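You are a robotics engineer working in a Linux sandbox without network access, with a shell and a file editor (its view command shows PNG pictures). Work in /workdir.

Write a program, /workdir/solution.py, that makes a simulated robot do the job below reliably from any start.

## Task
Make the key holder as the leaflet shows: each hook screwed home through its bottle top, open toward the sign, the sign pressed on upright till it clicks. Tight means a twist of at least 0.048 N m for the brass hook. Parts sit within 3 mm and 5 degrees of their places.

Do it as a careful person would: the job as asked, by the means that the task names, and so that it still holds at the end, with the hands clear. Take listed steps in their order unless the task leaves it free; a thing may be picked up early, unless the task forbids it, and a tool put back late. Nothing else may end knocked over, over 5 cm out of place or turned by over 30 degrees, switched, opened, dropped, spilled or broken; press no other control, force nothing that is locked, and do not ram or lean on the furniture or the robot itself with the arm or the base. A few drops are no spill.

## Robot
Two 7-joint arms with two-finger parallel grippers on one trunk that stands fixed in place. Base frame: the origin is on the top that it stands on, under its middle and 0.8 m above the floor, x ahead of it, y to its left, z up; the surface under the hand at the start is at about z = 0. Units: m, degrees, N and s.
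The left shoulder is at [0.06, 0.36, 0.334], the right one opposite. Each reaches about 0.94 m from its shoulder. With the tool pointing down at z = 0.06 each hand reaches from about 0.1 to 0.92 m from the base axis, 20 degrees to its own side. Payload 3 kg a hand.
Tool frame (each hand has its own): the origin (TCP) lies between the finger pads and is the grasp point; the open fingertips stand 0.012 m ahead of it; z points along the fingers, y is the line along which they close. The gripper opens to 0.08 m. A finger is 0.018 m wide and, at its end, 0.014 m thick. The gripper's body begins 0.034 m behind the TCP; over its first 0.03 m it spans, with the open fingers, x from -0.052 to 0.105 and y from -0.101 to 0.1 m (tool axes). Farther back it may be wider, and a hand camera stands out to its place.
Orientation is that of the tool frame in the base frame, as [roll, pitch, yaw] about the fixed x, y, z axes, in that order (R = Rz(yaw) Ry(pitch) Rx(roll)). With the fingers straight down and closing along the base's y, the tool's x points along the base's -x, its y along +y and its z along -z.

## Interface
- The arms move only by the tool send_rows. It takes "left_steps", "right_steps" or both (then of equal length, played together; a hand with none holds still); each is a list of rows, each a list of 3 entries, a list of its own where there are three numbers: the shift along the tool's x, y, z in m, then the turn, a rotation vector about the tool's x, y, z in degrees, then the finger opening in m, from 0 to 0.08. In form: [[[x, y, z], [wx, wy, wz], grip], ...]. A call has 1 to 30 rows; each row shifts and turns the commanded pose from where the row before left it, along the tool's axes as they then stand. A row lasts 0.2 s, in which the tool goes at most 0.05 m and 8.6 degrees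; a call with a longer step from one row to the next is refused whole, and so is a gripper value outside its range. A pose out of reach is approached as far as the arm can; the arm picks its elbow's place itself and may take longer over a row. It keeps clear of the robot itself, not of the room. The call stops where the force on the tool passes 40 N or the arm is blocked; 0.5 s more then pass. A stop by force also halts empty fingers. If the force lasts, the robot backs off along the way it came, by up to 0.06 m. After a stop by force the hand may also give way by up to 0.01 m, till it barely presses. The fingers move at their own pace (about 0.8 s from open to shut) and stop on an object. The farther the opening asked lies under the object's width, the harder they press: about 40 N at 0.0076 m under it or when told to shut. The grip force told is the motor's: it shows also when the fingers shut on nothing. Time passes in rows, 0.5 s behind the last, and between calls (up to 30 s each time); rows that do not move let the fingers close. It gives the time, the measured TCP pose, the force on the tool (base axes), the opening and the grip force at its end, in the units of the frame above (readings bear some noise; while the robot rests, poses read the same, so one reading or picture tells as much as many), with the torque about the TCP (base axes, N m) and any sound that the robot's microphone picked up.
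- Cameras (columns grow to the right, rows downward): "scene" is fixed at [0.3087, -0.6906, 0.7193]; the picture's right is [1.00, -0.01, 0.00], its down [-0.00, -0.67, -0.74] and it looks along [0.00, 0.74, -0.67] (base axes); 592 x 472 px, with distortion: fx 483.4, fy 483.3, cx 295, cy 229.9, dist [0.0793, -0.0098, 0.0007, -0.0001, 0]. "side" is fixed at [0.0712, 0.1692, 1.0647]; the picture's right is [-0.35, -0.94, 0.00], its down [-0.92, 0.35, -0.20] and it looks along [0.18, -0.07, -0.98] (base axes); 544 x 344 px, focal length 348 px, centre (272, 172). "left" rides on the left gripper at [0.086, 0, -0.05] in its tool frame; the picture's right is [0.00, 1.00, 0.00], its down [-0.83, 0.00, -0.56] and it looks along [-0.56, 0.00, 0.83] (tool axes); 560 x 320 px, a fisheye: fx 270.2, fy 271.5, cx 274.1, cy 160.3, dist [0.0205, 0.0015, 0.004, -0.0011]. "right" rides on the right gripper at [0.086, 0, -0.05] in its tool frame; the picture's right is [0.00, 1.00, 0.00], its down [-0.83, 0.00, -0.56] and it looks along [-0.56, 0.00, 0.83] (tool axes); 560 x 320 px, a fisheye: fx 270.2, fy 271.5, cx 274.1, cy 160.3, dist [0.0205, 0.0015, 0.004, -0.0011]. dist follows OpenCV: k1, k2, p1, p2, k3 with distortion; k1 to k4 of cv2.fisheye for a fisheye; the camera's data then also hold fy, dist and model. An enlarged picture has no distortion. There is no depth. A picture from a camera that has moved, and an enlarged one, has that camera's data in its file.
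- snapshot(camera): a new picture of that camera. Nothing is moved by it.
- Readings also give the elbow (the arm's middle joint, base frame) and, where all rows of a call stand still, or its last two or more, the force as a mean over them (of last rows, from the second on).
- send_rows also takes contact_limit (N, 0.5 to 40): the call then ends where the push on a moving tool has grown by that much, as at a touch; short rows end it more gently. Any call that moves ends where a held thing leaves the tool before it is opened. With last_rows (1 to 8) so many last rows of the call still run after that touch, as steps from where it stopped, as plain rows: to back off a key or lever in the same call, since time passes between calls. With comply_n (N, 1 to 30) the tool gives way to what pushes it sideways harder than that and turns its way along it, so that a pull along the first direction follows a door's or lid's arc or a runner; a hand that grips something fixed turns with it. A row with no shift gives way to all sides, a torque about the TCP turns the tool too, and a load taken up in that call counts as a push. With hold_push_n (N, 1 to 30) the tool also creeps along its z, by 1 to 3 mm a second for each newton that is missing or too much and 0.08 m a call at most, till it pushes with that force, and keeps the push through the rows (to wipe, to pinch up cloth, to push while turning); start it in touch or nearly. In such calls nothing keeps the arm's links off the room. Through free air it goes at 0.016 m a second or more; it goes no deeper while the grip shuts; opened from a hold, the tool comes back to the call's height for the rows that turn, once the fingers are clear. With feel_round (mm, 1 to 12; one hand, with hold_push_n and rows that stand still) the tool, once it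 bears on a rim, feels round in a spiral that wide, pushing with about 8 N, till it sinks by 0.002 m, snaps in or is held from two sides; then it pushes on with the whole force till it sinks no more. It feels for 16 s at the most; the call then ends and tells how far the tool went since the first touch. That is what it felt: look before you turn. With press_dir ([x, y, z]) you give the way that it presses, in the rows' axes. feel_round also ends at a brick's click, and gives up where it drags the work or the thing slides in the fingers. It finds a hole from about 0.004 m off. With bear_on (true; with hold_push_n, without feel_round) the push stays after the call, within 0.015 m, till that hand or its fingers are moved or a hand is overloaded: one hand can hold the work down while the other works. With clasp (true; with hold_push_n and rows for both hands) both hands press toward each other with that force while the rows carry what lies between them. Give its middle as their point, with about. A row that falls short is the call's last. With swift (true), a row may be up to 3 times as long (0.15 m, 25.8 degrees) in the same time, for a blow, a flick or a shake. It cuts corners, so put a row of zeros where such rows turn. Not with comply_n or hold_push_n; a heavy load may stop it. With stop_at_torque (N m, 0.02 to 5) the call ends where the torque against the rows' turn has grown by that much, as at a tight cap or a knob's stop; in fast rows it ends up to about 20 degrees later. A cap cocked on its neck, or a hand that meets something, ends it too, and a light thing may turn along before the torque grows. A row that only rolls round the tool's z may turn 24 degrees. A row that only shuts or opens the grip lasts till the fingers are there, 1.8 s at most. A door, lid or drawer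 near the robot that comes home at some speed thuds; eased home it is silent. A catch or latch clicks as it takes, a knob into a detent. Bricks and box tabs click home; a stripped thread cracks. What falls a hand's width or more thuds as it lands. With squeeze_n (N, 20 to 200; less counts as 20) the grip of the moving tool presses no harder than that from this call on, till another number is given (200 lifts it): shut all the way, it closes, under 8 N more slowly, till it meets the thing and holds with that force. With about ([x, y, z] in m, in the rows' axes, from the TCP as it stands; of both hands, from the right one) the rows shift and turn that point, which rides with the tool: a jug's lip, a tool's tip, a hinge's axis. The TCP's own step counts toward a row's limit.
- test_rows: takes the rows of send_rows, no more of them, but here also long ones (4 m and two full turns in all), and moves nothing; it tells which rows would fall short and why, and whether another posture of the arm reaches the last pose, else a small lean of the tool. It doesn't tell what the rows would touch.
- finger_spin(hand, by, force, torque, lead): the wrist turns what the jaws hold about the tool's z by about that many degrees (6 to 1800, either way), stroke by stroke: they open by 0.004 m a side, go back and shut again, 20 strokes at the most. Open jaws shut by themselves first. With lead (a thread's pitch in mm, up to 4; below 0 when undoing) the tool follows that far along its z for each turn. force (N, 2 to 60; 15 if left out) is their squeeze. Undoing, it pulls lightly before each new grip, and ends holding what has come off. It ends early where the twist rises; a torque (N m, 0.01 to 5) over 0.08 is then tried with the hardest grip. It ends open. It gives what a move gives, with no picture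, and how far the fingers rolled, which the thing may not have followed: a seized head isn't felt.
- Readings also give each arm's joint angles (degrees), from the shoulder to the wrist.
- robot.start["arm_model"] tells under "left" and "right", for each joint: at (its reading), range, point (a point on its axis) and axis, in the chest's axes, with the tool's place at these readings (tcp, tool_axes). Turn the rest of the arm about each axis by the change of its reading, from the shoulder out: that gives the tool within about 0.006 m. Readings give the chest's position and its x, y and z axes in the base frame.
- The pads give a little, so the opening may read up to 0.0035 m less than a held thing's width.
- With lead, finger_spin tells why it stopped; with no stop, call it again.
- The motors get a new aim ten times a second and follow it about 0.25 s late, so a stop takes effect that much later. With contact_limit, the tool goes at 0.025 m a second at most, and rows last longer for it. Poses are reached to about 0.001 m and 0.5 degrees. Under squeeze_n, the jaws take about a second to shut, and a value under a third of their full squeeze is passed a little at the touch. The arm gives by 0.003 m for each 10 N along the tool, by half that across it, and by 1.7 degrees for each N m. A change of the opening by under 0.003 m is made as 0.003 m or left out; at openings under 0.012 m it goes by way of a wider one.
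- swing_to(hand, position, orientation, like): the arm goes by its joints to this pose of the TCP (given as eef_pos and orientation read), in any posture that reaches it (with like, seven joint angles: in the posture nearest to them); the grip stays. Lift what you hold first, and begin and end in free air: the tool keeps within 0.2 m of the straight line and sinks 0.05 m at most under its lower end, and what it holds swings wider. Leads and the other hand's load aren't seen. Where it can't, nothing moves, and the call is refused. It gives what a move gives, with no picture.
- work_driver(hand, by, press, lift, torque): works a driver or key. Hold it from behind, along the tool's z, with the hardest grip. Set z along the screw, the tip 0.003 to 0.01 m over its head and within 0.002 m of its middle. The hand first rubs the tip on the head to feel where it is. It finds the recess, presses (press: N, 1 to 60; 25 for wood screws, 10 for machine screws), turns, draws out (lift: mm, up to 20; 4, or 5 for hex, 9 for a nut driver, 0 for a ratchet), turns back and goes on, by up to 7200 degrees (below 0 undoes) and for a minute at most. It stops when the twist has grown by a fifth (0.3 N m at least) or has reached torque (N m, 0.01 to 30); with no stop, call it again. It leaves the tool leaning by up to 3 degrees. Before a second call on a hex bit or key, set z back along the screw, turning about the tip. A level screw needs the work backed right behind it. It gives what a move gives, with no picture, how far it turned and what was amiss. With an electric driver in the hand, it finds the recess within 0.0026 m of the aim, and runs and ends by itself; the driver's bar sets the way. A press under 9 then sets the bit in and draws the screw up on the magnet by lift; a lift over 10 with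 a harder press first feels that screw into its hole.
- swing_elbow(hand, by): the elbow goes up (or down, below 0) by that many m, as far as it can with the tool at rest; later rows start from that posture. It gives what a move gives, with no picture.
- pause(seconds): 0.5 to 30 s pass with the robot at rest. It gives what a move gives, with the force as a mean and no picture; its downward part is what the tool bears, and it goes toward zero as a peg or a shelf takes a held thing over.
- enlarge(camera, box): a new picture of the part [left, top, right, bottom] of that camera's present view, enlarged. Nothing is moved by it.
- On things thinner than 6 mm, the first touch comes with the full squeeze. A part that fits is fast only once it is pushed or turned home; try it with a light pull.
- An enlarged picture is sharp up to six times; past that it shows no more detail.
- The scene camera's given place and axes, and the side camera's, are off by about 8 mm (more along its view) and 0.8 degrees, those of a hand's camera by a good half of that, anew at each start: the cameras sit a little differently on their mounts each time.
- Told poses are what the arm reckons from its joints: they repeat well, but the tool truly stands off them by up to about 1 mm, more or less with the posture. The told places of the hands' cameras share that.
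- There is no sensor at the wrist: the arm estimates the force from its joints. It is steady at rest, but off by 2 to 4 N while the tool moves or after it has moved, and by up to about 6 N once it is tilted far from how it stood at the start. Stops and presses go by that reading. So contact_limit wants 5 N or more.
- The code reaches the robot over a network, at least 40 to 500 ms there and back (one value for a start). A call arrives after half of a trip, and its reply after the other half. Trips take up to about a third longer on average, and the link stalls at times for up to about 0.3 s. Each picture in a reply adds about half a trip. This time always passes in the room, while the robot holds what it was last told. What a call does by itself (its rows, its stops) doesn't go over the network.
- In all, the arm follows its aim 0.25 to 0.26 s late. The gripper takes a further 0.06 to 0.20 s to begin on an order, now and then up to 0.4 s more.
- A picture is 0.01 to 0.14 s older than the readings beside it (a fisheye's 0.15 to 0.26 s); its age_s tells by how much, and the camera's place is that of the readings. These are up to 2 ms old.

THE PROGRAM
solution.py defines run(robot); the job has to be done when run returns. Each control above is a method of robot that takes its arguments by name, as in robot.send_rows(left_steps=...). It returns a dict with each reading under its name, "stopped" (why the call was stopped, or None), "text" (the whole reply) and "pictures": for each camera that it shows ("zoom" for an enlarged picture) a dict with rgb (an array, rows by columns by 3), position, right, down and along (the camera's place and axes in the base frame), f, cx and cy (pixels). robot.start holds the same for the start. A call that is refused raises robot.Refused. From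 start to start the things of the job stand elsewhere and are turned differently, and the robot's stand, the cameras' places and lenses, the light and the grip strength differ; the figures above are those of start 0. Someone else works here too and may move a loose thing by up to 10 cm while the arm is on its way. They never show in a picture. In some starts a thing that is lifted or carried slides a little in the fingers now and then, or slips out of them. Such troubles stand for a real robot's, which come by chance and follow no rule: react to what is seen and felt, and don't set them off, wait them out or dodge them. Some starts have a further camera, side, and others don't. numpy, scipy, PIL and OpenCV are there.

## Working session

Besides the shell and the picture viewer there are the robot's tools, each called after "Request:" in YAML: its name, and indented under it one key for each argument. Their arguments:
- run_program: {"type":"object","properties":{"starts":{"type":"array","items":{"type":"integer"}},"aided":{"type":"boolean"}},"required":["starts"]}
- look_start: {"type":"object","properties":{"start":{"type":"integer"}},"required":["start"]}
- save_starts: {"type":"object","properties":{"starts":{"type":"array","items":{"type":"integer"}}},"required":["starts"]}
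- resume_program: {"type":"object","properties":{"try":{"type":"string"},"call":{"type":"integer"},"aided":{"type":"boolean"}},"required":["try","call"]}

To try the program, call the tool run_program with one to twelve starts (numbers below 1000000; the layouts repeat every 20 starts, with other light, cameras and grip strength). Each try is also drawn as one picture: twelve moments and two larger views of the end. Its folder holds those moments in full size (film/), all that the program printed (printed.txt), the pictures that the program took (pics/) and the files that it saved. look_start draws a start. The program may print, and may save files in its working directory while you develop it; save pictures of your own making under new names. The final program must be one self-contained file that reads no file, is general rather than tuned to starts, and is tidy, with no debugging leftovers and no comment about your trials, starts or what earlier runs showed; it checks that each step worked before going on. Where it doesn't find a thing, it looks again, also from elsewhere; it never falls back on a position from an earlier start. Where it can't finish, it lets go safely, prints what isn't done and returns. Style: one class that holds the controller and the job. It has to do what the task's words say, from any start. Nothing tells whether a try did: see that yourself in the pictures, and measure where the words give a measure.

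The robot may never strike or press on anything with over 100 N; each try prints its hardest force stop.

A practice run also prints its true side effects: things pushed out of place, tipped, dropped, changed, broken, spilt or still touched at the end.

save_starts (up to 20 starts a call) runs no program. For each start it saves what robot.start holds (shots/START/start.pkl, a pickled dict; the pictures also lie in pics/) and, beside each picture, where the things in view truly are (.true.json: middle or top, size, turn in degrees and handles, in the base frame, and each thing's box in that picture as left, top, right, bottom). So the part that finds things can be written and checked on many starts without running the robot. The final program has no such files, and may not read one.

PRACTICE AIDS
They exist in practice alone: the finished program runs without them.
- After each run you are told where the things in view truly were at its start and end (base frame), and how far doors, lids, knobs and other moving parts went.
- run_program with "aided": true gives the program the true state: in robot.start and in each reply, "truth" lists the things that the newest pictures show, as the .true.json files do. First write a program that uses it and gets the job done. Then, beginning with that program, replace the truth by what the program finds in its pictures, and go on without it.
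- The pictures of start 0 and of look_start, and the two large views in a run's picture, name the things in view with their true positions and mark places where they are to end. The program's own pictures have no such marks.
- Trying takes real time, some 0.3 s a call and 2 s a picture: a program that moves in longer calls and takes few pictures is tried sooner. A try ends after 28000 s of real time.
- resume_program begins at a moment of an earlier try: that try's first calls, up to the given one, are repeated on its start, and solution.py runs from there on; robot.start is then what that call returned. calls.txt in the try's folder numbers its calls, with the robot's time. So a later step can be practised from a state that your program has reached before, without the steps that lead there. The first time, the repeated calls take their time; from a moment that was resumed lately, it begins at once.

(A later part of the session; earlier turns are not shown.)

```bash
cd /workdir && cat src/e_job.py src/f_hook.py
```

```text
    # ---- Picking up and putting down ----

    def top_holds(self, pose, leans, fine):
        """The ways to hold a top: the tool's pose, the cost, and its lean to the top if it can be seated held so."""
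        axis, middle, holds = pose[:3, 2], self.carry(pose, TOP_HEIGHT / 2 * UP), []
        rises = (0, 0.0012, 0.0024) if fine and self.tilt_of(pose) > 8 else (0,)
        for lean, heading in self.combinations(leans, range(0, 360, 5 if fine else 15)):
            ahead, aside = self.pose(turn=heading * UP)[:3, :2].T
            across = -np.degrees(np.arctan2(axis @ aside, axis[2]))
            for roll in {int(np.clip(across, -most, most) / 3) * 3 for most in ((0, 6, 9, 12) if fine else (0, 9))}:
                tool = self.pose(turn=roll * ahead) @ self.downward((0, 0, 0), heading, lean)
                x, y, z = axis @ tool[:3, :3]
                skew, slant = abs(np.degrees(np.arcsin(y))), np.degrees(np.arctan2(x, -z))
                steep = max(0.0, abs(slant) / 45 - 1)
                height = TOP_GRIP - TOP_HEIGHT / 2 - 0.002 * steep - 0.0045 * np.clip((skew - 5) / 10, 0, 1)
                tool[:3, 3] = middle + height * tool[:3, :3] @ (x, 0, z) / np.hypot(x, z)
                awkward = max(slant, -2 * slant) / 45 + skew / 12
                kind = round(slant / 5) * 5 if skew < 5 and -4 < slant < 34 else None
                holds += [(self.raised(self.backed(tool, 0.008 * steep), rise), awkward + rise / 0.0015, kind)
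                          for rise in rises]
        return holds

    def sign_holds(self, pose, leans, fine):
        """The ways to hold the sign: the tool's pose, the cost, and which end it holds if it can be mounted held so."""
        rolls = (0, 8, -8, 16, -16) if self.tilt_of(pose) > 8 else (0,)
        ends = [(SEAT_PITCH / 2, 180), (-SEAT_PITCH / 2, 0), (0, 0), (0, 180)]
        ends += self.combinations((-0.048, -0.02, 0.02, 0.048), (0, 180)).tolist() if fine else []
        return [(pose @ self.downward((along, 0, SIGN_GRIP + rise + abs(lean) * 0.04 * MM), heading, lean)
                 @ self.pose(turn=(roll, 0, 0)), max(lean, -2 * lean) / 45 + abs(roll) / 16 + rise / 0.004,
                 (heading, rise) if abs(along) == SEAT_PITCH / 2 and lean == roll == 0 else None)
                for along, heading in ends
                for lean, roll, rise in self.combinations(leans, rolls, (0, 0.002, 0.004))]

    def approaches(self, tool, points, obstacles, upright=False):
        """For each hand that can come to a pose: the cost, the hand and the poses of its last stretch."""
        poses = [self.raised(tool, rise) if upright else self.backed(tool, rise) for rise in (0.055, 0.025, 0.0)]
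        strains = {hand: max(self.strain(hand, pose) for pose in poses) for hand in SIDE}
        if min(strains.values()) == np.inf:
            return []
        room = min(self.room(pose, points, obstacles) for pose in poses)
        if room < 1.2 * MM:
            return []
        cost = max(0.0, 1 - room / 0.005) * 2 + self.tilt_of(tool) / 60
        return [(cost + strain, hand, poses) for hand, strain in strains.items() if strain < np.inf]

    def settings(self, name, in_hand, place):
        """The ways to bring a part, held so, to a place; a top may lie there turned any way."""
        obstacles, points = self.obstacles(but=name), self.body(GAP)
        tool = self.pose(-place[:3, 3]) @ place @ np.linalg.inv(in_hand)
        return [way for heading in (range(0, 360, 15) if name in TOPS else (0,))
                for way in self.approaches(self.pose(place[:3, 3], heading * UP) @ tool, points, obstacles, True)]

    def grasps(self, name, pose, leans=LEANS, fine=False):
        """The ways to pick up a part: cost, hand, poses, and whether it can go straight to its place from there."""
        obstacles, points = self.obstacles(but=name), self.body(GAP)
        place, onward, ways = self.raised(self.place_of(name), 0.003 * (name in TOPS)), {None: []}, []
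        for tool, awkward, kind in (self.top_holds if name in TOPS else self.sign_holds)(pose, leans, fine):
            blocked = sum(np.linalg.norm((tool - other)[:2, 3]) < 0.012 and abs(tool[:3, 1] @ other[:3, 1]) > 0.95
                          for other in self.blocked_grasps)
            for cost, hand, poses in self.approaches(tool, points, obstacles) if blocked < 3 else []:
                if kind not in onward:
                    onward[kind] = self.settings(name, self.between(tool, pose), place)
                rest = min([way[0] for way in onward[kind] if way[1] == hand] + [2.5])
                ways.append((cost + awkward + 3 * blocked + rest + self.effort(hand, poses[0]),
                             hand, poses, rest < 2.5))
        return ways

    def effort(self, hand, tool):
        turn = abs(self.wrist(hand, tool)[1] - self.wrist(hand, self.aim[hand])[1])
        return turn / 900 + 0.3 * (not self.close(self.aim[hand], tool, 0.015, 20))

    def faces_camera(self, name):
        pose = self.parts[name]
        toward = (self.aim[self.hand] @ self.mount[self.hand] - pose)[:3, 3]
        return toward @ pose[:3, 2] > 0.5 * np.linalg.norm(toward)

    def come_to(self, name):
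        """Brings a hand over a part and looks till it is sure of it. Returns the grasp; None if it is in its place."""
        exact = False
        for detours in range(8):
            if name not in self.parts:
                self.search(name)
            way = self.first_in_reach(self.grasps(name, self.parts[name]))
            if way is None and exact:
                way = self.first_in_reach(self.grasps(name, self.parts[name], FINE_LEANS, fine=True))
            if way is None:
                exact = self.slide_free(name) if exact else self.measure_from_above(name)
            elif exact and self.close(self.aim[self.hand], way[2][0], 0.015, 20):
                return way
            elif exact and detours > 3:
                self.travel(way[2][0], 0.06)
                return way
            else:
                self.travel(way[2][0], 0.06)
                if self.faces_camera(name):
                    exact = self.measure(name)
                if not exact:
                    exact = self.measure_from_above(name)
            if exact and self.in_place(name):
                return None
        raise RuntimeError(f"the {self.title(name)} doesn't show clearly")

    def pick_up(self, name, above, near, grasp):
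        self.opening[self.hand] = GAP
        self.move(above, 0.02)
        self.settle_at(near)
        if self.feel_to(grasp, 0.004, enough=0.0015) > 0.003:
            self.blocked_grasps.append(grasp)
            self.move(above, 0.02)
            raise RuntimeError(f'the fingers met something at the {self.title(name)}')
        self.set_opening(0.0, squeeze_n=25 if name in TOPS else 40)
        if not 0.026 < self.width() < 0.034:
            self.set_opening(GAP)
            self.move(above, 0.02)
            raise RuntimeError(f'the fingers missed the {self.title(name)}')
        self.held = (name, self.between(self.measured(self.hand), self.parts[name]), self.width())
        self.move(self.raised(near, 0.004), 0.015)

    def slides(self, name, start, obstacles):
        """The cost and the shift of each slide that takes a part, lying flat, to where it can be picked up."""
        solid, ways = np.array(self.shape(name)[0][0][:4]), []
        core = (self.ring(TOP_RADIUS - 0.003, 0.006, 16) if name in TOPS
                else self.filled((*(solid - 0.003 * np.sign(solid)), 0.006, 0.006), 0.01))
        for shift in np.vstack([self.ring(length, count=24) for length in (0.015, 0.03, 0.05, 0.07, 0.1, 0.13)]):
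            end = self.pose(shift) @ start
            astray = np.abs(self.between(self.plaque, end)[:2, 3] - (WATCHED_X, 0)) > WATCHED / 2 - 0.03
            if astray.any() or any(abs(self.resting(name, point)[2, 3] - start[2, 3]) > MM
                                   for point in end[:3, 3] + self.ring(0.012, count=4)):
                continue
            room = min(self.room(self.pose(shift * share) @ start, core, obstacles) for share in np.linspace(0.2, 1, 5))
            if room > MM:
                onward = min([way[0] for way in self.grasps(name, end, (0, 30))] + [np.inf])
                ways.append((onward + 20 * np.linalg.norm(shift) + max(0.0, 2 - room / 0.002), shift))
        return sorted([way for way in ways if way[0] < np.inf], key=lambda way: way[0])

    def presses(self, point, shut, obstacles):
        """The best ways to set the lowest edge of the shut fingers down at or near a point: cost, hand and poses."""
        ways = []
        for aside in np.vstack([np.zeros(3), self.ring(0.005, count=4)]):
            for lean, heading in self.combinations((-30, -15, 0, 15, 30, 38, 46), range(0, 360, 15)):
                tool = self.downward(point + aside, heading, lean) @ self.pose((0.009 * np.sign(lean), 0, -FINGERTIP))
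                ways += [(cost + 60 * np.linalg.norm(aside) + abs(lean) / 20, hand, poses)
                         for cost, hand, poses in self.approaches(tool, shut, obstacles, True)]
        return sorted(ways, key=lambda way: way[0])[:150]

    def slide_free(self, name):
        """Slides a part that the fingers can't get round to a place where they can. Tells if it was then measured."""
        lying, obstacles, shut = self.parts[name], self.obstacles(but=name), self.body(0.0)
        floor = min((0.0, BOARD[5], PLAQUE[5]), key=lambda height: abs(height - lying[2, 3]))
        flat = self.pose((*lying[:2, 3], floor), self.heading_of(lying) * UP)
        slides, ways = self.slides(name, flat, obstacles), []
        for cost, hand, poses in self.presses(self.carry(flat, self.shape(name)[0][0][5] * UP), shut, obstacles):
            for onward, shift in slides:
                slid = [self.pose(shift * share) @ poses[-1] for share in (0.5, 1)]
                slid.append(self.backed(slid[-1], 0.055))
                strain = max(self.strain(hand, pose) for pose in slid)
                if strain < 0.7 and all(self.room(pose, shut, obstacles) > 0.002 for pose in slid):
                    ways.append((cost + onward + 2 * strain, hand, poses + slid, shift))
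                    break
        way = self.first_in_reach(ways)
        if way is None:
            raise RuntimeError(f'no hand can get at the {self.title(name)}')
        _, hand, (above, _, touch, *_), shift = way
        self.travel(above, 0.0)
        self.settle_at(self.raised(touch, 0.012))
        self.feel_to(self.raised(touch, -0.004), 0.0015, enough=0.005)
        if self.measured(hand)[2, 3] > touch[2, 3] - 0.003:
            self.move(self.pose(shift) @ self.aim[hand], 0.004, hold_push_n=6, press_dir=(-touch[2, :3]).tolist(),
                      contact_limit=15)
            self.aim[hand] = self.measured(hand)
            self.parts[name] = self.pose((self.aim[hand] - touch)[:3, 3] * (1, 1, 0)) @ flat
        self.move(self.backed(self.aim[hand], 0.055), 0.02)
        return self.measure_from_above(name)

    def measure_from_above(self, name):
        """Looks closely at a part with the camera well over it, each time from a side not tried lately.

        Tells whether it shows; if it doesn't, and wasn't seen elsewhere, its place is forgotten.
        """
        before = self.parts[name]
        obstacles, points = self.obstacles(), self.body(0.08)
        sides = self.combinations((0, 0.05), range(0, 360, 30), (0, 17, 34, 55))
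        views = [(hand, self.viewpoint(hand, before[:3, 3], 0.17 + far, heading, lean), abs(lean - 30) / 40 + 25 * far)
                 for hand in SIDE for far, heading, lean in sides]
        way = self.first_in_reach([(cost + self.strain(hand, tool) + self.effort(hand, tool)
                                    + sum(self.close(tool, other, 0.1, 45) for other in self.vain_views), hand, [tool])
                                   for hand, tool, cost in views if self.room(tool, points, obstacles) > 0.016])
        if way is not None:
            self.travel(way[2][0], 0.08)
            if self.measure(name):
                return True
            self.vain_views.append(way[2][0])
        if np.linalg.norm((self.parts[name] - before)[:2, 3]) < 0.008:
            del self.parts[name]
        return False

    def in_place(self, name):
        pose, place = self.parts[name], self.place_of(name)
        off = self.between(place, pose)
        if name in TOPS:
            return np.linalg.norm(off[:2, 3]) < 0.006 and abs(off[2, 3]) < 0.003 and self.tilt_of(pose) < 3.5
        return np.linalg.norm(off[:2, 3]) < 0.005 and abs(off[2, 3]) < 0.003 and np.linalg.norm(self.turn_of(off)) < 3

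    def let_go(self, pose):
        """Opens the fingers round a part that now rests in a pose, and draws the hand back."""
        name, self.held = self.held[0], None
        self.parts[name] = pose
        self.set_opening(GAP)
        self.move(self.backed(self.aim[self.hand], 0.055), 0.03, rest=2)

    def spare_places(self, name):
        """Free places where a part can be put down to be taken anew."""
        if name in TOPS:
            places = [self.pose((0.028, y, PLAQUE[5])) for y in (-0.15, -0.1, 0.1, 0.15)]
            places += [self.pose((x, y, BOARD[5])) for x in (-0.05, 0.05) for y in (-0.25, 0.25)]
        else:
            places = [self.pose((x, y, BOARD[5]), heading * UP) for x in (-0.02, 0.06) for y in (-0.275, 0.275)
                      for heading in range(0, 360, 30)]
        points = self.filled(self.shape(name)[0][0], 0.012)
        obstacles = self.obstacles(but=name)
        return [self.plaque @ place for place in places
                if self.room(self.raised(self.plaque @ place, 0.007), points, obstacles) > 0.006]

    def put_down(self):
        """Sets the held part down where a hand can take it well and bring it to its place."""
        name, in_hand, _ = self.held
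        now = self.aim[self.hand] @ in_hand
        bottom = self.filled(self.shape(name)[0][0][:4] + (0, 0), 1)
        ways = []
        for place in self.spare_places(name):
            onward = None
            for share in (0, 0.5, 1) if self.tilt_of(now) > 8 else (0,):
                askew = self.pose(turn=share * self.swing(now[:3, 2]) @ now[:3, :3])
                askew = self.raised(askew, -self.carry(askew, bottom * (0.8 if name in TOPS else 1))[:, 2].min())
                level = place if name not in TOPS else self.pose(place[:3, 3])
                for cost, hand, poses in self.settings(name, in_hand, level @ askew):
                    if hand == self.hand:
                        if onward is None:
                            onward = min([way[0] for way in self.grasps(name, place, (0,))] + [9.0])
                        ways.append((cost + onward + share + np.linalg.norm((place - now)[:3, 3])
                                     + self.effort(hand, poses[0]), hand, poses, place))
        way = self.first_in_reach(ways)
        if way is None:
            raise RuntimeError(f'there is no room to put the {self.title(name)} down')
< truncated lines 245-393 >
...    """Brings a hand that can turn it over a standing hook. Returns its grip's turn; None if no hook shows."""
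        colour = name.split()[0]
        place, on = (self.hook_place(colour), 100) if started else (self.parts[name], 0)
        grips = [(cost, hand, self.hook_grip(place, turn - on), turn)
                 for cost, hand, turn in self.turning_hands(colour)]
        way = self.first_in_reach([(cost + self.strain(hand, grip), hand, [self.raised(grip, 0.035), grip], turn)
                                   for cost, hand, grip, turn in grips])
        if way is None:
            raise RuntimeError(f'no hand can get at the {name}')
        return way[3] if self.measure_hook(name, way[2][1]) else None

    def take_hook(self, name, grip):
        """Goes from just before a grip on a hook into it and shuts the fingers."""
        self.opening[self.hand] = HOOK_GAP
        self.settle_at(self.backed(grip, 0.018))
        if self.feel_to(grip, 0.004, enough=0.0015) > 0.003:
            self.move(self.backed(grip, 0.035), 0.02)
            raise RuntimeError(f'the fingers met something at the {name}')
        self.grip_hook(name, 40)
        self.held = (name, self.between(self.measured(self.hand), self.parts[name]), self.width())

    def grip_hook(self, name, squeeze):
        self.set_opening(0.0, squeeze_n=squeeze)
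        if not 0.0012 < self.width() < 0.006:
            self.set_opening(0.04)
            self.move(self.backed(self.aim[self.hand], 0.035), 0.02)
            raise RuntimeError(f'the fingers missed the {name}')

    def measure_held_hook(self, also):
        """Finds how the hook lies in the fingers, in a picture that also shows some other points. Returns that."""
        name, in_hand, width = self.held
        guess = self.aim[self.hand] @ in_hand
        around = self.filled((-0.03, 0.03, -0.01, 0.01, -0.105, 0.0), 1)
        picture = self.photo(np.vstack([self.carry(guess, around), also]))
        moves = self.combinations(0, 0, range(-9, 4, 3), np.arange(-5, 5.1, 0.5), np.arange(-18, 18.1, 0.6), 0)
        hook = self.fit_hook(picture, picture['tool'] @ in_hand, moves, (2, 0.7, 2, 2, 6, 1.5))
        if hook is None:
            raise RuntimeError(f"the {name} doesn't show in the fingers")
        in_hand = self.between(picture['tool'], hook)
        flat = self.pose(turn=np.degrees(np.arctan(in_hand[1, 0] / in_hand[0, 0])) * UP)
        self.held = (name, in_hand @ flat, width)
        return picture

    def top_hole(self, picture, colour):
        top = self.fit_top(picture, colour, self.seat(colour), 0.007, 0, (3, 3, 0.3, 1, 1, 0.01), sunk=True)
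        if top is None:
            self.done.discard(colour)
            raise RuntimeError(f"the {colour} top doesn't show in its seat")
        return self.carry(top, TOP_HEIGHT * UP)

    def rack_hole(self, picture, colour):
        mouth = self.carry(self.rack_place(colour), (RACK[5] - HOOK_RACKED) * UP)
        hole = self.find_hole(picture, mouth, PILOT_RADIUS, 0.005, WOOD)
        if hole is None:
            raise RuntimeError("the rack's hole doesn't show")
        return self.at_height(picture, hole, mouth[2])

    def stand_hook(self, place, find_mouth):
        """Looks at the held hook beside the hole under a place, and lowers it in upright. Returns where it stands."""
        name, place = self.held[0], place.copy()
        aside = self.plaque @ (0, -0.033 * np.sign(self.between(self.plaque, place)[1, 3] or 1), 0.032, 0)
        for nudge in NUDGES:
            self.travel(self.pose(aside[:3]) @ place @ np.linalg.inv(self.held[1]))
            picture = self.measure_held_hook(self.carry(place, self.ring(0.022, -0.078, 8)))
            place[:2, 3] = find_mouth(picture, name.split()[0])[:2]
            goal = place @ self.pose(nudge) @ np.linalg.inv(self.held[1])
            self.parts[name] = place
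            self.move(self.raised(goal, 0.032), 0.02)
            self.settle_at(self.raised(goal, 0.024))
            if 0 < self.feel_to(self.raised(goal, -0.005), 0.002, enough=0.007) < 0.008:
                return place
            self.move(self.raised(goal, 0.032), 0.005, rest=1)
        raise RuntimeError(f"the {name} doesn't go into its hole")

    def rack_hook(self):
        """Stands the held hook in the rack again, open either way."""
        name, in_hand, _ = self.held
        places = [self.rack_place(name.split()[0]) @ self.pose(turn=turn * UP) for turn in (0, 180)]
        tools = [self.raised(place, 0.032) @ np.linalg.inv(in_hand) for place in places]
        way = self.first_in_reach([(self.strain(self.hand, tool), self.hand, [tool], place)
                                   for tool, place in zip(tools, places)])
        if way is None:
            raise RuntimeError(f"the hand can't bring the {name} to the rack")
        self.let_go(self.stand_hook(way[3], self.rack_hole))

    def start_hook(self, colour):
        """Sets the held hook through its top into the pilot hole, open toward the sign, and starts its thread."""
        name, place = self.held[0], self.stand_hook(self.hook_place(colour), self.top_hole)
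        tool = self.aim[self.hand]
        self.follow([place @ self.pose(turn=-angle * UP) @ self.between(place, tool)
                     for angle in np.linspace(0, 180 + PAST_HOME, 24)[1:]])
        self.held = None
        self.parts[name] = place @ self.pose(turn=-(180 + PAST_HOME) * UP)

    def roll(self, angle):
        """Rows that roll the tool about its own axis."""
        count = int(abs(angle) // 23) + 1
        return [[[0, 0, 0], [0, 0, angle / count], self.opening[self.hand]]] * count

    def twist(self, angle):
        """Turns the gripped hook on by an angle. Tells whether it came to its stop, which forces the fingers apart.

        The torque that the arm reckons can mimic that stop, so a few degrees more are tried after each.
        """
        loose, end = self.width(), self.heading_of(self.aim[self.hand]) - angle

        def left():
            return self.wrapped(self.heading_of(self.aim[self.hand]) - end, 90)

        while left() > 1:
            if self.send(self.roll(left()), stop_at_torque=0.3):
                self.send(self.roll(min(left(), 5)))
            if self.width() > loose + 0.7 * MM:
                return True
        return False

    def screw_home(self, name, turn):
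        """Turns a started hook by half turns till it stops. Tells whether it stopped."""
        home = self.pose(self.parts[name][:3, 3], self.heading_of(self.plaque) * UP)
        end = self.hook_grip(self.raised(home, -MM), turn - 180 - PAST_HOME)
        angle = (self.heading_of(self.between(home, self.parts[name])) + PAST_HOME - 2) % 180 + 2
        self.set_opening(CLEAR_OF_LOOP)
        self.settle_at(end)
        for _ in range(HALF_TURNS + 2):
            self.opening[self.hand] = CLEAR_OF_LOOP
            still = [[0, 0, 0], [0, 0, 0]]
            self.send([still + [CLEAR_OF_LOOP]] + self.rows([end]) + self.roll(-angle) + [still + [0.016]] * 2)
            self.grip_hook(name, 20)
            if self.twist(angle):
                self.parts[name] = self.raised(home, HOOK_HOME - home[2, 3] + self.plaque[2, 3])
                return True
            angle = 180
        return False

    def fix_hook(self, name):
        """One go at screwing a hook home through its top. Tells whether it is tight and seen to face the sign."""
        colour = name.split()[0]
        started = self.near_seat(colour, self.parts[name])
        turn = self.come_to_hook(name, started) if self.tilt_of(self.parts[name]) < 1 else None
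        if turn is None:
            self.retrieve_hook(name)
            return False
        if not started:
            grip = self.hook_grip(self.parts[name], turn)
            self.take_hook(name, grip)
            self.move(self.raised(grip, 0.04), 0.005)
            self.start_hook(colour)
        tight = self.screw_home(name, turn)
        self.set_opening(0.04)
        self.move(self.raised(self.aim[self.hand], 0.035), 0.02)
        seen = self.measure_hook(name, self.hook_grip(self.hook_place(colour), turn - 100))
        return seen and tight and abs(self.heading_of(self.between(self.plaque, self.parts[name]))) < 4

    # ---- A hook that has fallen ----

    def trace_closely(self, name, guess, hands, enough):
        """Looks from two sides at a hook that may lie in any pose near a guess. Tells whether enough of it shows."""
        middle, views, pictures = self.carry(guess, HOOK_TIP / 2), [], []
        obstacles, others, points = self.obstacles(), self.obstacles(but=name), self.body(0.08)
        for hand in hands:
            for distance, heading, lean in self.combinations((0.22, 0.28), range(0, 360, 30), range(-25, 56, 16)):
                tool = self.viewpoint(hand, middle, distance, heading, lean)
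                eye = tool @ self.mount[hand]
                if self.room(tool, points, obstacles) > 0.016:
                    hidden = self.room(eye, np.outer(np.arange(0, distance - 0.03, 0.01), UP), others) < 0.01
                    cost = self.strain(hand, tool) + hidden + 4 * distance - abs(eye[:3, 2] @ guess[:3, 1])
                    views.append((cost, hand, tool, eye[:3, 2]))
        for _ in range(2):
            earlier = pictures[0]['eye'][:3, 2] if pictures else np.zeros(3)
            way = self.first_in_reach([(cost + self.effort(hand, tool) + 12 * max(0.0, along @ earlier - 0.72), hand,
                                        [tool]) for cost, hand, tool, along in views])
            if way is None:
                return False
            self.travel(way[2][0], 0.08)
            pictures.append(self.photo(self.carry(guess, self.filled((-0.04, 0.04, -0.02, 0.02, -0.11, 0.02), 1))))
        pose, score = self.trace_hook(name, pictures, guess[None], 10)
        if score > enough:
            self.parts[name] = pose
        return score > enough

    def loop_grasps(self, name):
        obstacles, points = self.obstacles(but=name), self.body(HOOK_GAP)
        return [way for turn in (0, 180)
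                for way in self.approaches(self.hook_grip(self.parts[name], turn), points, obstacles)]

    @staticmethod
    def loop_stands_out(in_hand):
        """Whether the other hand can get at the top of the loop of a hook that is held so."""
        return abs(in_hand[0, 3]) > 0.052 and -0.015 < in_hand[2, 3] < 0.055

    def pinches(self, name):
        """The ways to pinch a lying hook from above, best by its thread, each with the pose that this turns it to."""
        hook, ways = self.parts[name], []
        obstacles, points = self.obstacles(but=name), self.body(HOOK_GAP)
        stretches = [(HOOK_TIP, HOOK_TIP + 0.014 * UP, 0), (WIRE[-1], WIRE[-2], 1)]
        for first, last, bother in stretches + [(first, last, 2) for first, last in zip(WIRE[:9], WIRE[1:])]:
            along, askew = hook[:3, :3] @ (first - last), (0, -20, 20) if bother < 2 else (0,)
            heading = np.degrees(np.arctan2(along[1], along[0]))
            for end, skew, lean, roll in self.combinations((0, 180), askew, LEANS, askew):
                pinch = self.downward(self.carry(hook, (first + last) / 2), heading + end + skew, lean)
                pinch = pinch @ self.pose(turn=(roll, 0, 0))
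                lying, wire = self.between(pinch, hook), along @ pinch[:3, :3] / np.linalg.norm(along)
                if self.carry(lying, WIRE)[:, 2].min() < -0.045:
                    continue
                square = pinch @ self.pose(turn=self.swing(wire * (1, 0, 1), wire)) @ lying
                awkward = bother + abs(lean) / 45 + (abs(skew) + abs(roll)) / 20 + end / 120
                for depth in (8, 6, 4.5, 3, 1.5, 0.3, -1):
                    tool = self.backed(pinch, FINGERTIP + 0.009 * abs(wire[2] / wire[0]) - depth * MM)
                    doubt = 2 * max(0.0, 4.5 - depth) + 4 * (not self.loop_stands_out(self.between(tool, square)))
                    found = [(cost + awkward + doubt, hand, [poses[0], self.backed(tool, -2 * MM)], square)
                             for cost, hand, poses in self.approaches(tool, points, obstacles)]
                    if found:
                        ways += found
                        break
        return ways

    def retrieve_hook(self, name):
        """Finds a hook that isn't where it stood and picks it up, by the top of its loop if that stands up."""
        for picture in self.overviews():
            guess, score = self.trace_hook(name, [picture], self.lying_hooks(name, picture), 5)
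            if score > 0.55 and self.trace_closely(name, guess, SIDE, 0.68):
                break
        else:
            raise RuntimeError(f'the {name} is nowhere in sight')
        hook = self.parts[name]
        if self.tilt_of(hook) < 5:
            self.parts[name] = self.pose(hook[:3, 3], self.heading_of(hook) * UP)
            return
        way = self.first_in_reach([(*way, hook) for way in self.loop_grasps(name)] + self.pinches(name))
        if way is None:
            raise RuntimeError(f'no hand can get at the {name}')
        _, _, (above, *_, grip), self.parts[name] = way
        self.travel(above, HOOK_GAP)
        self.take_hook(name, grip)
        self.move(above, 0.008)

    def hand_over(self):
        """Holds out a hook by its shank, has the other hand take it by the loop, and lets go."""
        name, in_hand, _ = self.held
        giver, taker, ways = self.hand, OTHER[self.hand], []
        obstacles, points = self.obstacles(), self.body(HOOK_GAP)
        for aside, tilt, roll in self.combinations(range(-40, 41, 20), (30, 45, 60), range(0, 360, 15)):
            hook = (self.pose(HANDING_OVER, (90 * SIDE[taker] + aside) * UP) @ self.pose(turn=(0, tilt, 0))
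                    @ self.pose(turn=roll * UP))
            tool = hook @ np.linalg.inv(in_hand)
            if tool[2, 2] < -0.3 and tool[1, 2] * SIDE[taker] > 0.2 and self.room(tool, points, obstacles) > 0.016:
                taking = min(self.strain(taker, self.hook_grip(hook, turn)) for turn in (0, 180))
                cost = self.strain(giver, tool) + taking + (abs(aside) + abs(tilt - 45) + self.tilt_of(tool) / 2) / 60
                ways.append((cost, giver, [tool]))
        way = self.first_in_reach(ways)
        if way is None:
            raise RuntimeError(f"the hand can't hold out the {name}")
        self.travel(way[2][0])
        self.parts[name] = self.aim[giver] @ in_hand
        self.switch_to(taker)
        if not self.trace_closely(name, self.parts[name], [taker], 0.5):
            raise RuntimeError(f"the {name} doesn't show in the other hand")
        way = self.first_in_reach([way for way in self.loop_grasps(name) if way[1] == taker])
        if way is None:
            raise RuntimeError(f"the other hand can't take the {name}")
        self.travel(way[2][0], HOOK_GAP)
        self.take_hook(name, way[2][2])
        self.switch_to(giver)
        self.let_go(self.parts[name])
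```

```bash
cd /workdir && sed -n 240,353p src/e_job.py; sed -n 1,45p src/f_hook.py
```

```text
                        ways.append((cost + onward + share + np.linalg.norm((place - now)[:3, 3])
                                     + self.effort(hand, poses[0]), hand, poses, place))
        way = self.first_in_reach(ways)
        if way is None:
            raise RuntimeError(f'there is no room to put the {self.title(name)} down')
        _, near, rest = way[2]
        self.travel(near)
        self.feel_to(self.raised(rest, -0.004), 0.003, enough=0.006)
        self.let_go(way[3])

    def bring(self, place, height):
        """Carries the held part to a height over a place. Tells whether the hand can get there."""
        name, in_hand, _ = self.held
        way = self.first_in_reach([(cost + self.effort(hand, poses[0]), hand, poses) for cost, hand, poses
                                   in self.settings(name, in_hand, place) if hand == self.hand])
        if way is not None:
            self.travel(self.raised(way[2][-1], height))
        return way is not None

    # ---- The tops ----

    def seat_top(self, colour):
        """One go at putting a top into its seat. Tells whether it is seen to sit there."""
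        way = self.come_to(colour)
        if way is None:
            return True
        self.pick_up(colour, *way[2])
        if not (way[3] and self.bring(self.raised(self.seat(colour), 0.003), 0.035) and self.lower_top(colour)):
            self.put_down()
            return False
        return self.measure(colour) and self.in_place(colour)

    def lower_top(self, colour):
        """Looks at the held top over its seat and sets it in. Tells whether both showed well enough for that."""
        guess = self.aim[self.hand] @ self.held[1]
        around = self.ring(0.022, 0.006, 8)
        picture = self.photo(np.vstack([self.carry(guess, around), self.carry(self.seat(colour), around)]))
        top = self.fit_top(picture, colour, guess, 0.008, 24, (4, 4, 3, 10, 10, 0.01))
        seat = self.fit_seat(picture, colour)
        if top is None or seat is None:
            return False
        level = self.pose(turn=-self.swing(top[:3, 2])) @ top
        level[:3, 3] = seat[:3, 3]
        goal = level @ self.between(top, picture['tool'])
        self.held = (colour, self.between(picture['tool'], top), self.held[2])
        if self.strain(self.hand, goal) == np.inf or self.room(
                self.raised(goal, 0.004), self.body(GAP), self.obstacles()) < 0.002:
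            return False
        self.settle_at(self.raised(goal, 0.009))
        self.feel_to(self.raised(goal, -0.001), 0.0012, enough=0.0035)
        # Fingertips that open while they lie on the plaque can catch on the seat's rim.
        self.move(self.raised(self.aim[self.hand], 0.002))
        self.let_go(seat)
        return True

    # ---- The sign ----

    def mount_sign(self, name):
        """One go at putting the sign on its pegs and pressing it home. Tells whether it clicked."""
        way = self.come_to(name)
        if way is not None:
            self.pick_up(name, *way[2])
            if not (way[3] and self.lower_sign()):
                self.put_down()
                return False
            if not (self.measure(name) and self.in_place(name)):
                return False
        return self.press_sign()

    def lower_sign(self):
        """Looks at the held sign and the pegs beside it, and sets it on them. Tells whether that could be done."""
        place, self.clicked = self.sign_place(), False
        way = self.first_in_reach([way for way in self.settings('sign', self.held[1], place) if way[1] == self.hand])
        if way is None:
            return False
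        self.travel(self.pose(self.plaque[:3, :3] @ (-0.045, 0, 0.05)) @ way[2][-1])
        picture = self.photo()
        guess = picture['tool'] @ self.held[1]
        sign = self.fit_sign(picture, [guess], (5, 2, 3, 2, 10, 2))
        pegs = self.fit_pegs(self.photo(self.carry(place, self.filled((-0.052, 0.052, -0.01, 0.01, 0, 0.008), 1))))
        if sign is None or pegs is None:
            return False
        self.held = ('sign', self.between(picture['tool'], sign), self.held[2])
        goal = pegs @ np.linalg.inv(self.held[1])
        if self.strain(self.hand, goal) == np.inf or self.room(goal, self.body(GAP), self.obstacles()) < 0.002:
            return False
        self.move(self.raised(goal, 0.04), 0.02)
        self.settle_at(self.raised(goal, 0.013))
        self.feel_to(self.raised(goal, -0.001), 0.0012, enough=0.0035)
        self.let_go(pegs)
        return True

    def press_sign(self):
        """Presses on the sign's middle with the shut fingers. Tells whether it clicked or lay home under full force."""
        face = self.carry(self.sign_place(), (0, 0, SIGN[5] + FINGERTIP))
        obstacles, points = self.obstacles(but='sign'), self.body(0.0)
        way = self.first_in_reach([way for heading in (0, 180) for way in self.approaches(
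            self.downward(face, self.heading_of(self.plaque) + heading), points, obstacles)])
        if way is None:
            return False
        above, _, touch = way[2]
        self.travel(above)
        self.set_opening(0.0, squeeze_n=40)
        self.settle_at(self.raised(touch, 0.011))
        self.feel_to(self.raised(touch, -0.003), 0.002, enough=0.006)
        for _ in range(18):
            full_force = self.reading[self.hand + '_wrist_force'][2] > 34
            if self.clicked or full_force:
                break
            self.move(self.raised(self.aim[self.hand], -MM), rest=1, contact_limit=40)
        home = full_force and (self.measured(self.hand) - touch)[2, 3] < MM
        self.move(above, 0.02, rest=1)
        return self.clicked or home

    # ---- The hooks ----

    def rack_place(self, colour):
        """The frame of a hook in the rack: at the top of its loop, with x the way that it is open."""
        return self.plaque @ self.pose((RACK_X, (2 - list(TOPS).index(colour)) * SEAT_PITCH, HOOK_RACKED))

    def hook_place(self, colour):
        """The frame of a hook that stands in its pilot hole, not yet turned."""
        return self.raised(self.seat(colour), HOOK_SET - SEAT_FLOOR)

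    def hook_grip(self, hook, turn):
        """The tool's pose with the fingers either side of the top of a hook's loop."""
        return hook @ self.downward((0, 0, -0.002), turn)

    def turning_hands(self, colour):
        """For each hand that can turn a hook in a top: the cost, the hand and the turn at which its strokes begin."""
        place = self.hook_place(colour)
        ways = []
        for hand in SIDE:
            for turn in (0, 180):
                stroke = [self.hook_grip(place, turn - angle) for angle in range(-PAST_HOME, 200, 23)]
                ways.append((max(self.strain(hand, tool) for tool in stroke), hand, turn))
        return ways

    def measure_hook(self, name, grip):
        """Looks at an upright hook from over a grip, turned aside so that its opening shows. Tells if it is there."""
        guess, fine, coarse = self.parts[name], np.arange(-4.8, 4.9, 0.8), np.arange(-3, 3.1)
        as_guessed = self.combinations(fine, fine, 0, 0, 0, np.add.outer((0, 180), range(-9, 10, 3)).ravel())
        any_way = self.combinations(coarse, coarse, (-2, 0, 2), 0, 0, range(0, 360, 4))
        for aside, moves in ((40, as_guessed), (65, any_way), (20, any_way)):
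            self.travel(self.raised(grip, 0.035) @ self.pose(turn=aside * UP), 0.04)
            picture = self.photo(self.carry(guess, self.filled((-0.03, 0.03, -0.02, 0.02, -0.085, 0.005), 1)))
            pose = self.fit_hook(picture, guess, moves, (3, 3, 0.7, 1, 1, 180), sunk=True)
            if pose is not None:
                self.parts[name] = self.pose(pose[:3, 3], self.heading_of(pose) * UP)
                return True
        return False

    def come_to_hook(self, name, started):
        """Brings a hand that can turn it over a standing hook. Returns its grip's turn; None if no hook shows."""
        colour = name.split()[0]
        place, on = (self.hook_place(colour), 100) if started else (self.parts[name], 0)
        grips = [(cost, hand, self.hook_grip(place, turn - on), turn)
                 for cost, hand, turn in self.turning_hands(colour)]
        way = self.first_in_reach([(cost + self.strain(hand, grip), hand, [self.raised(grip, 0.035), grip], turn)
```

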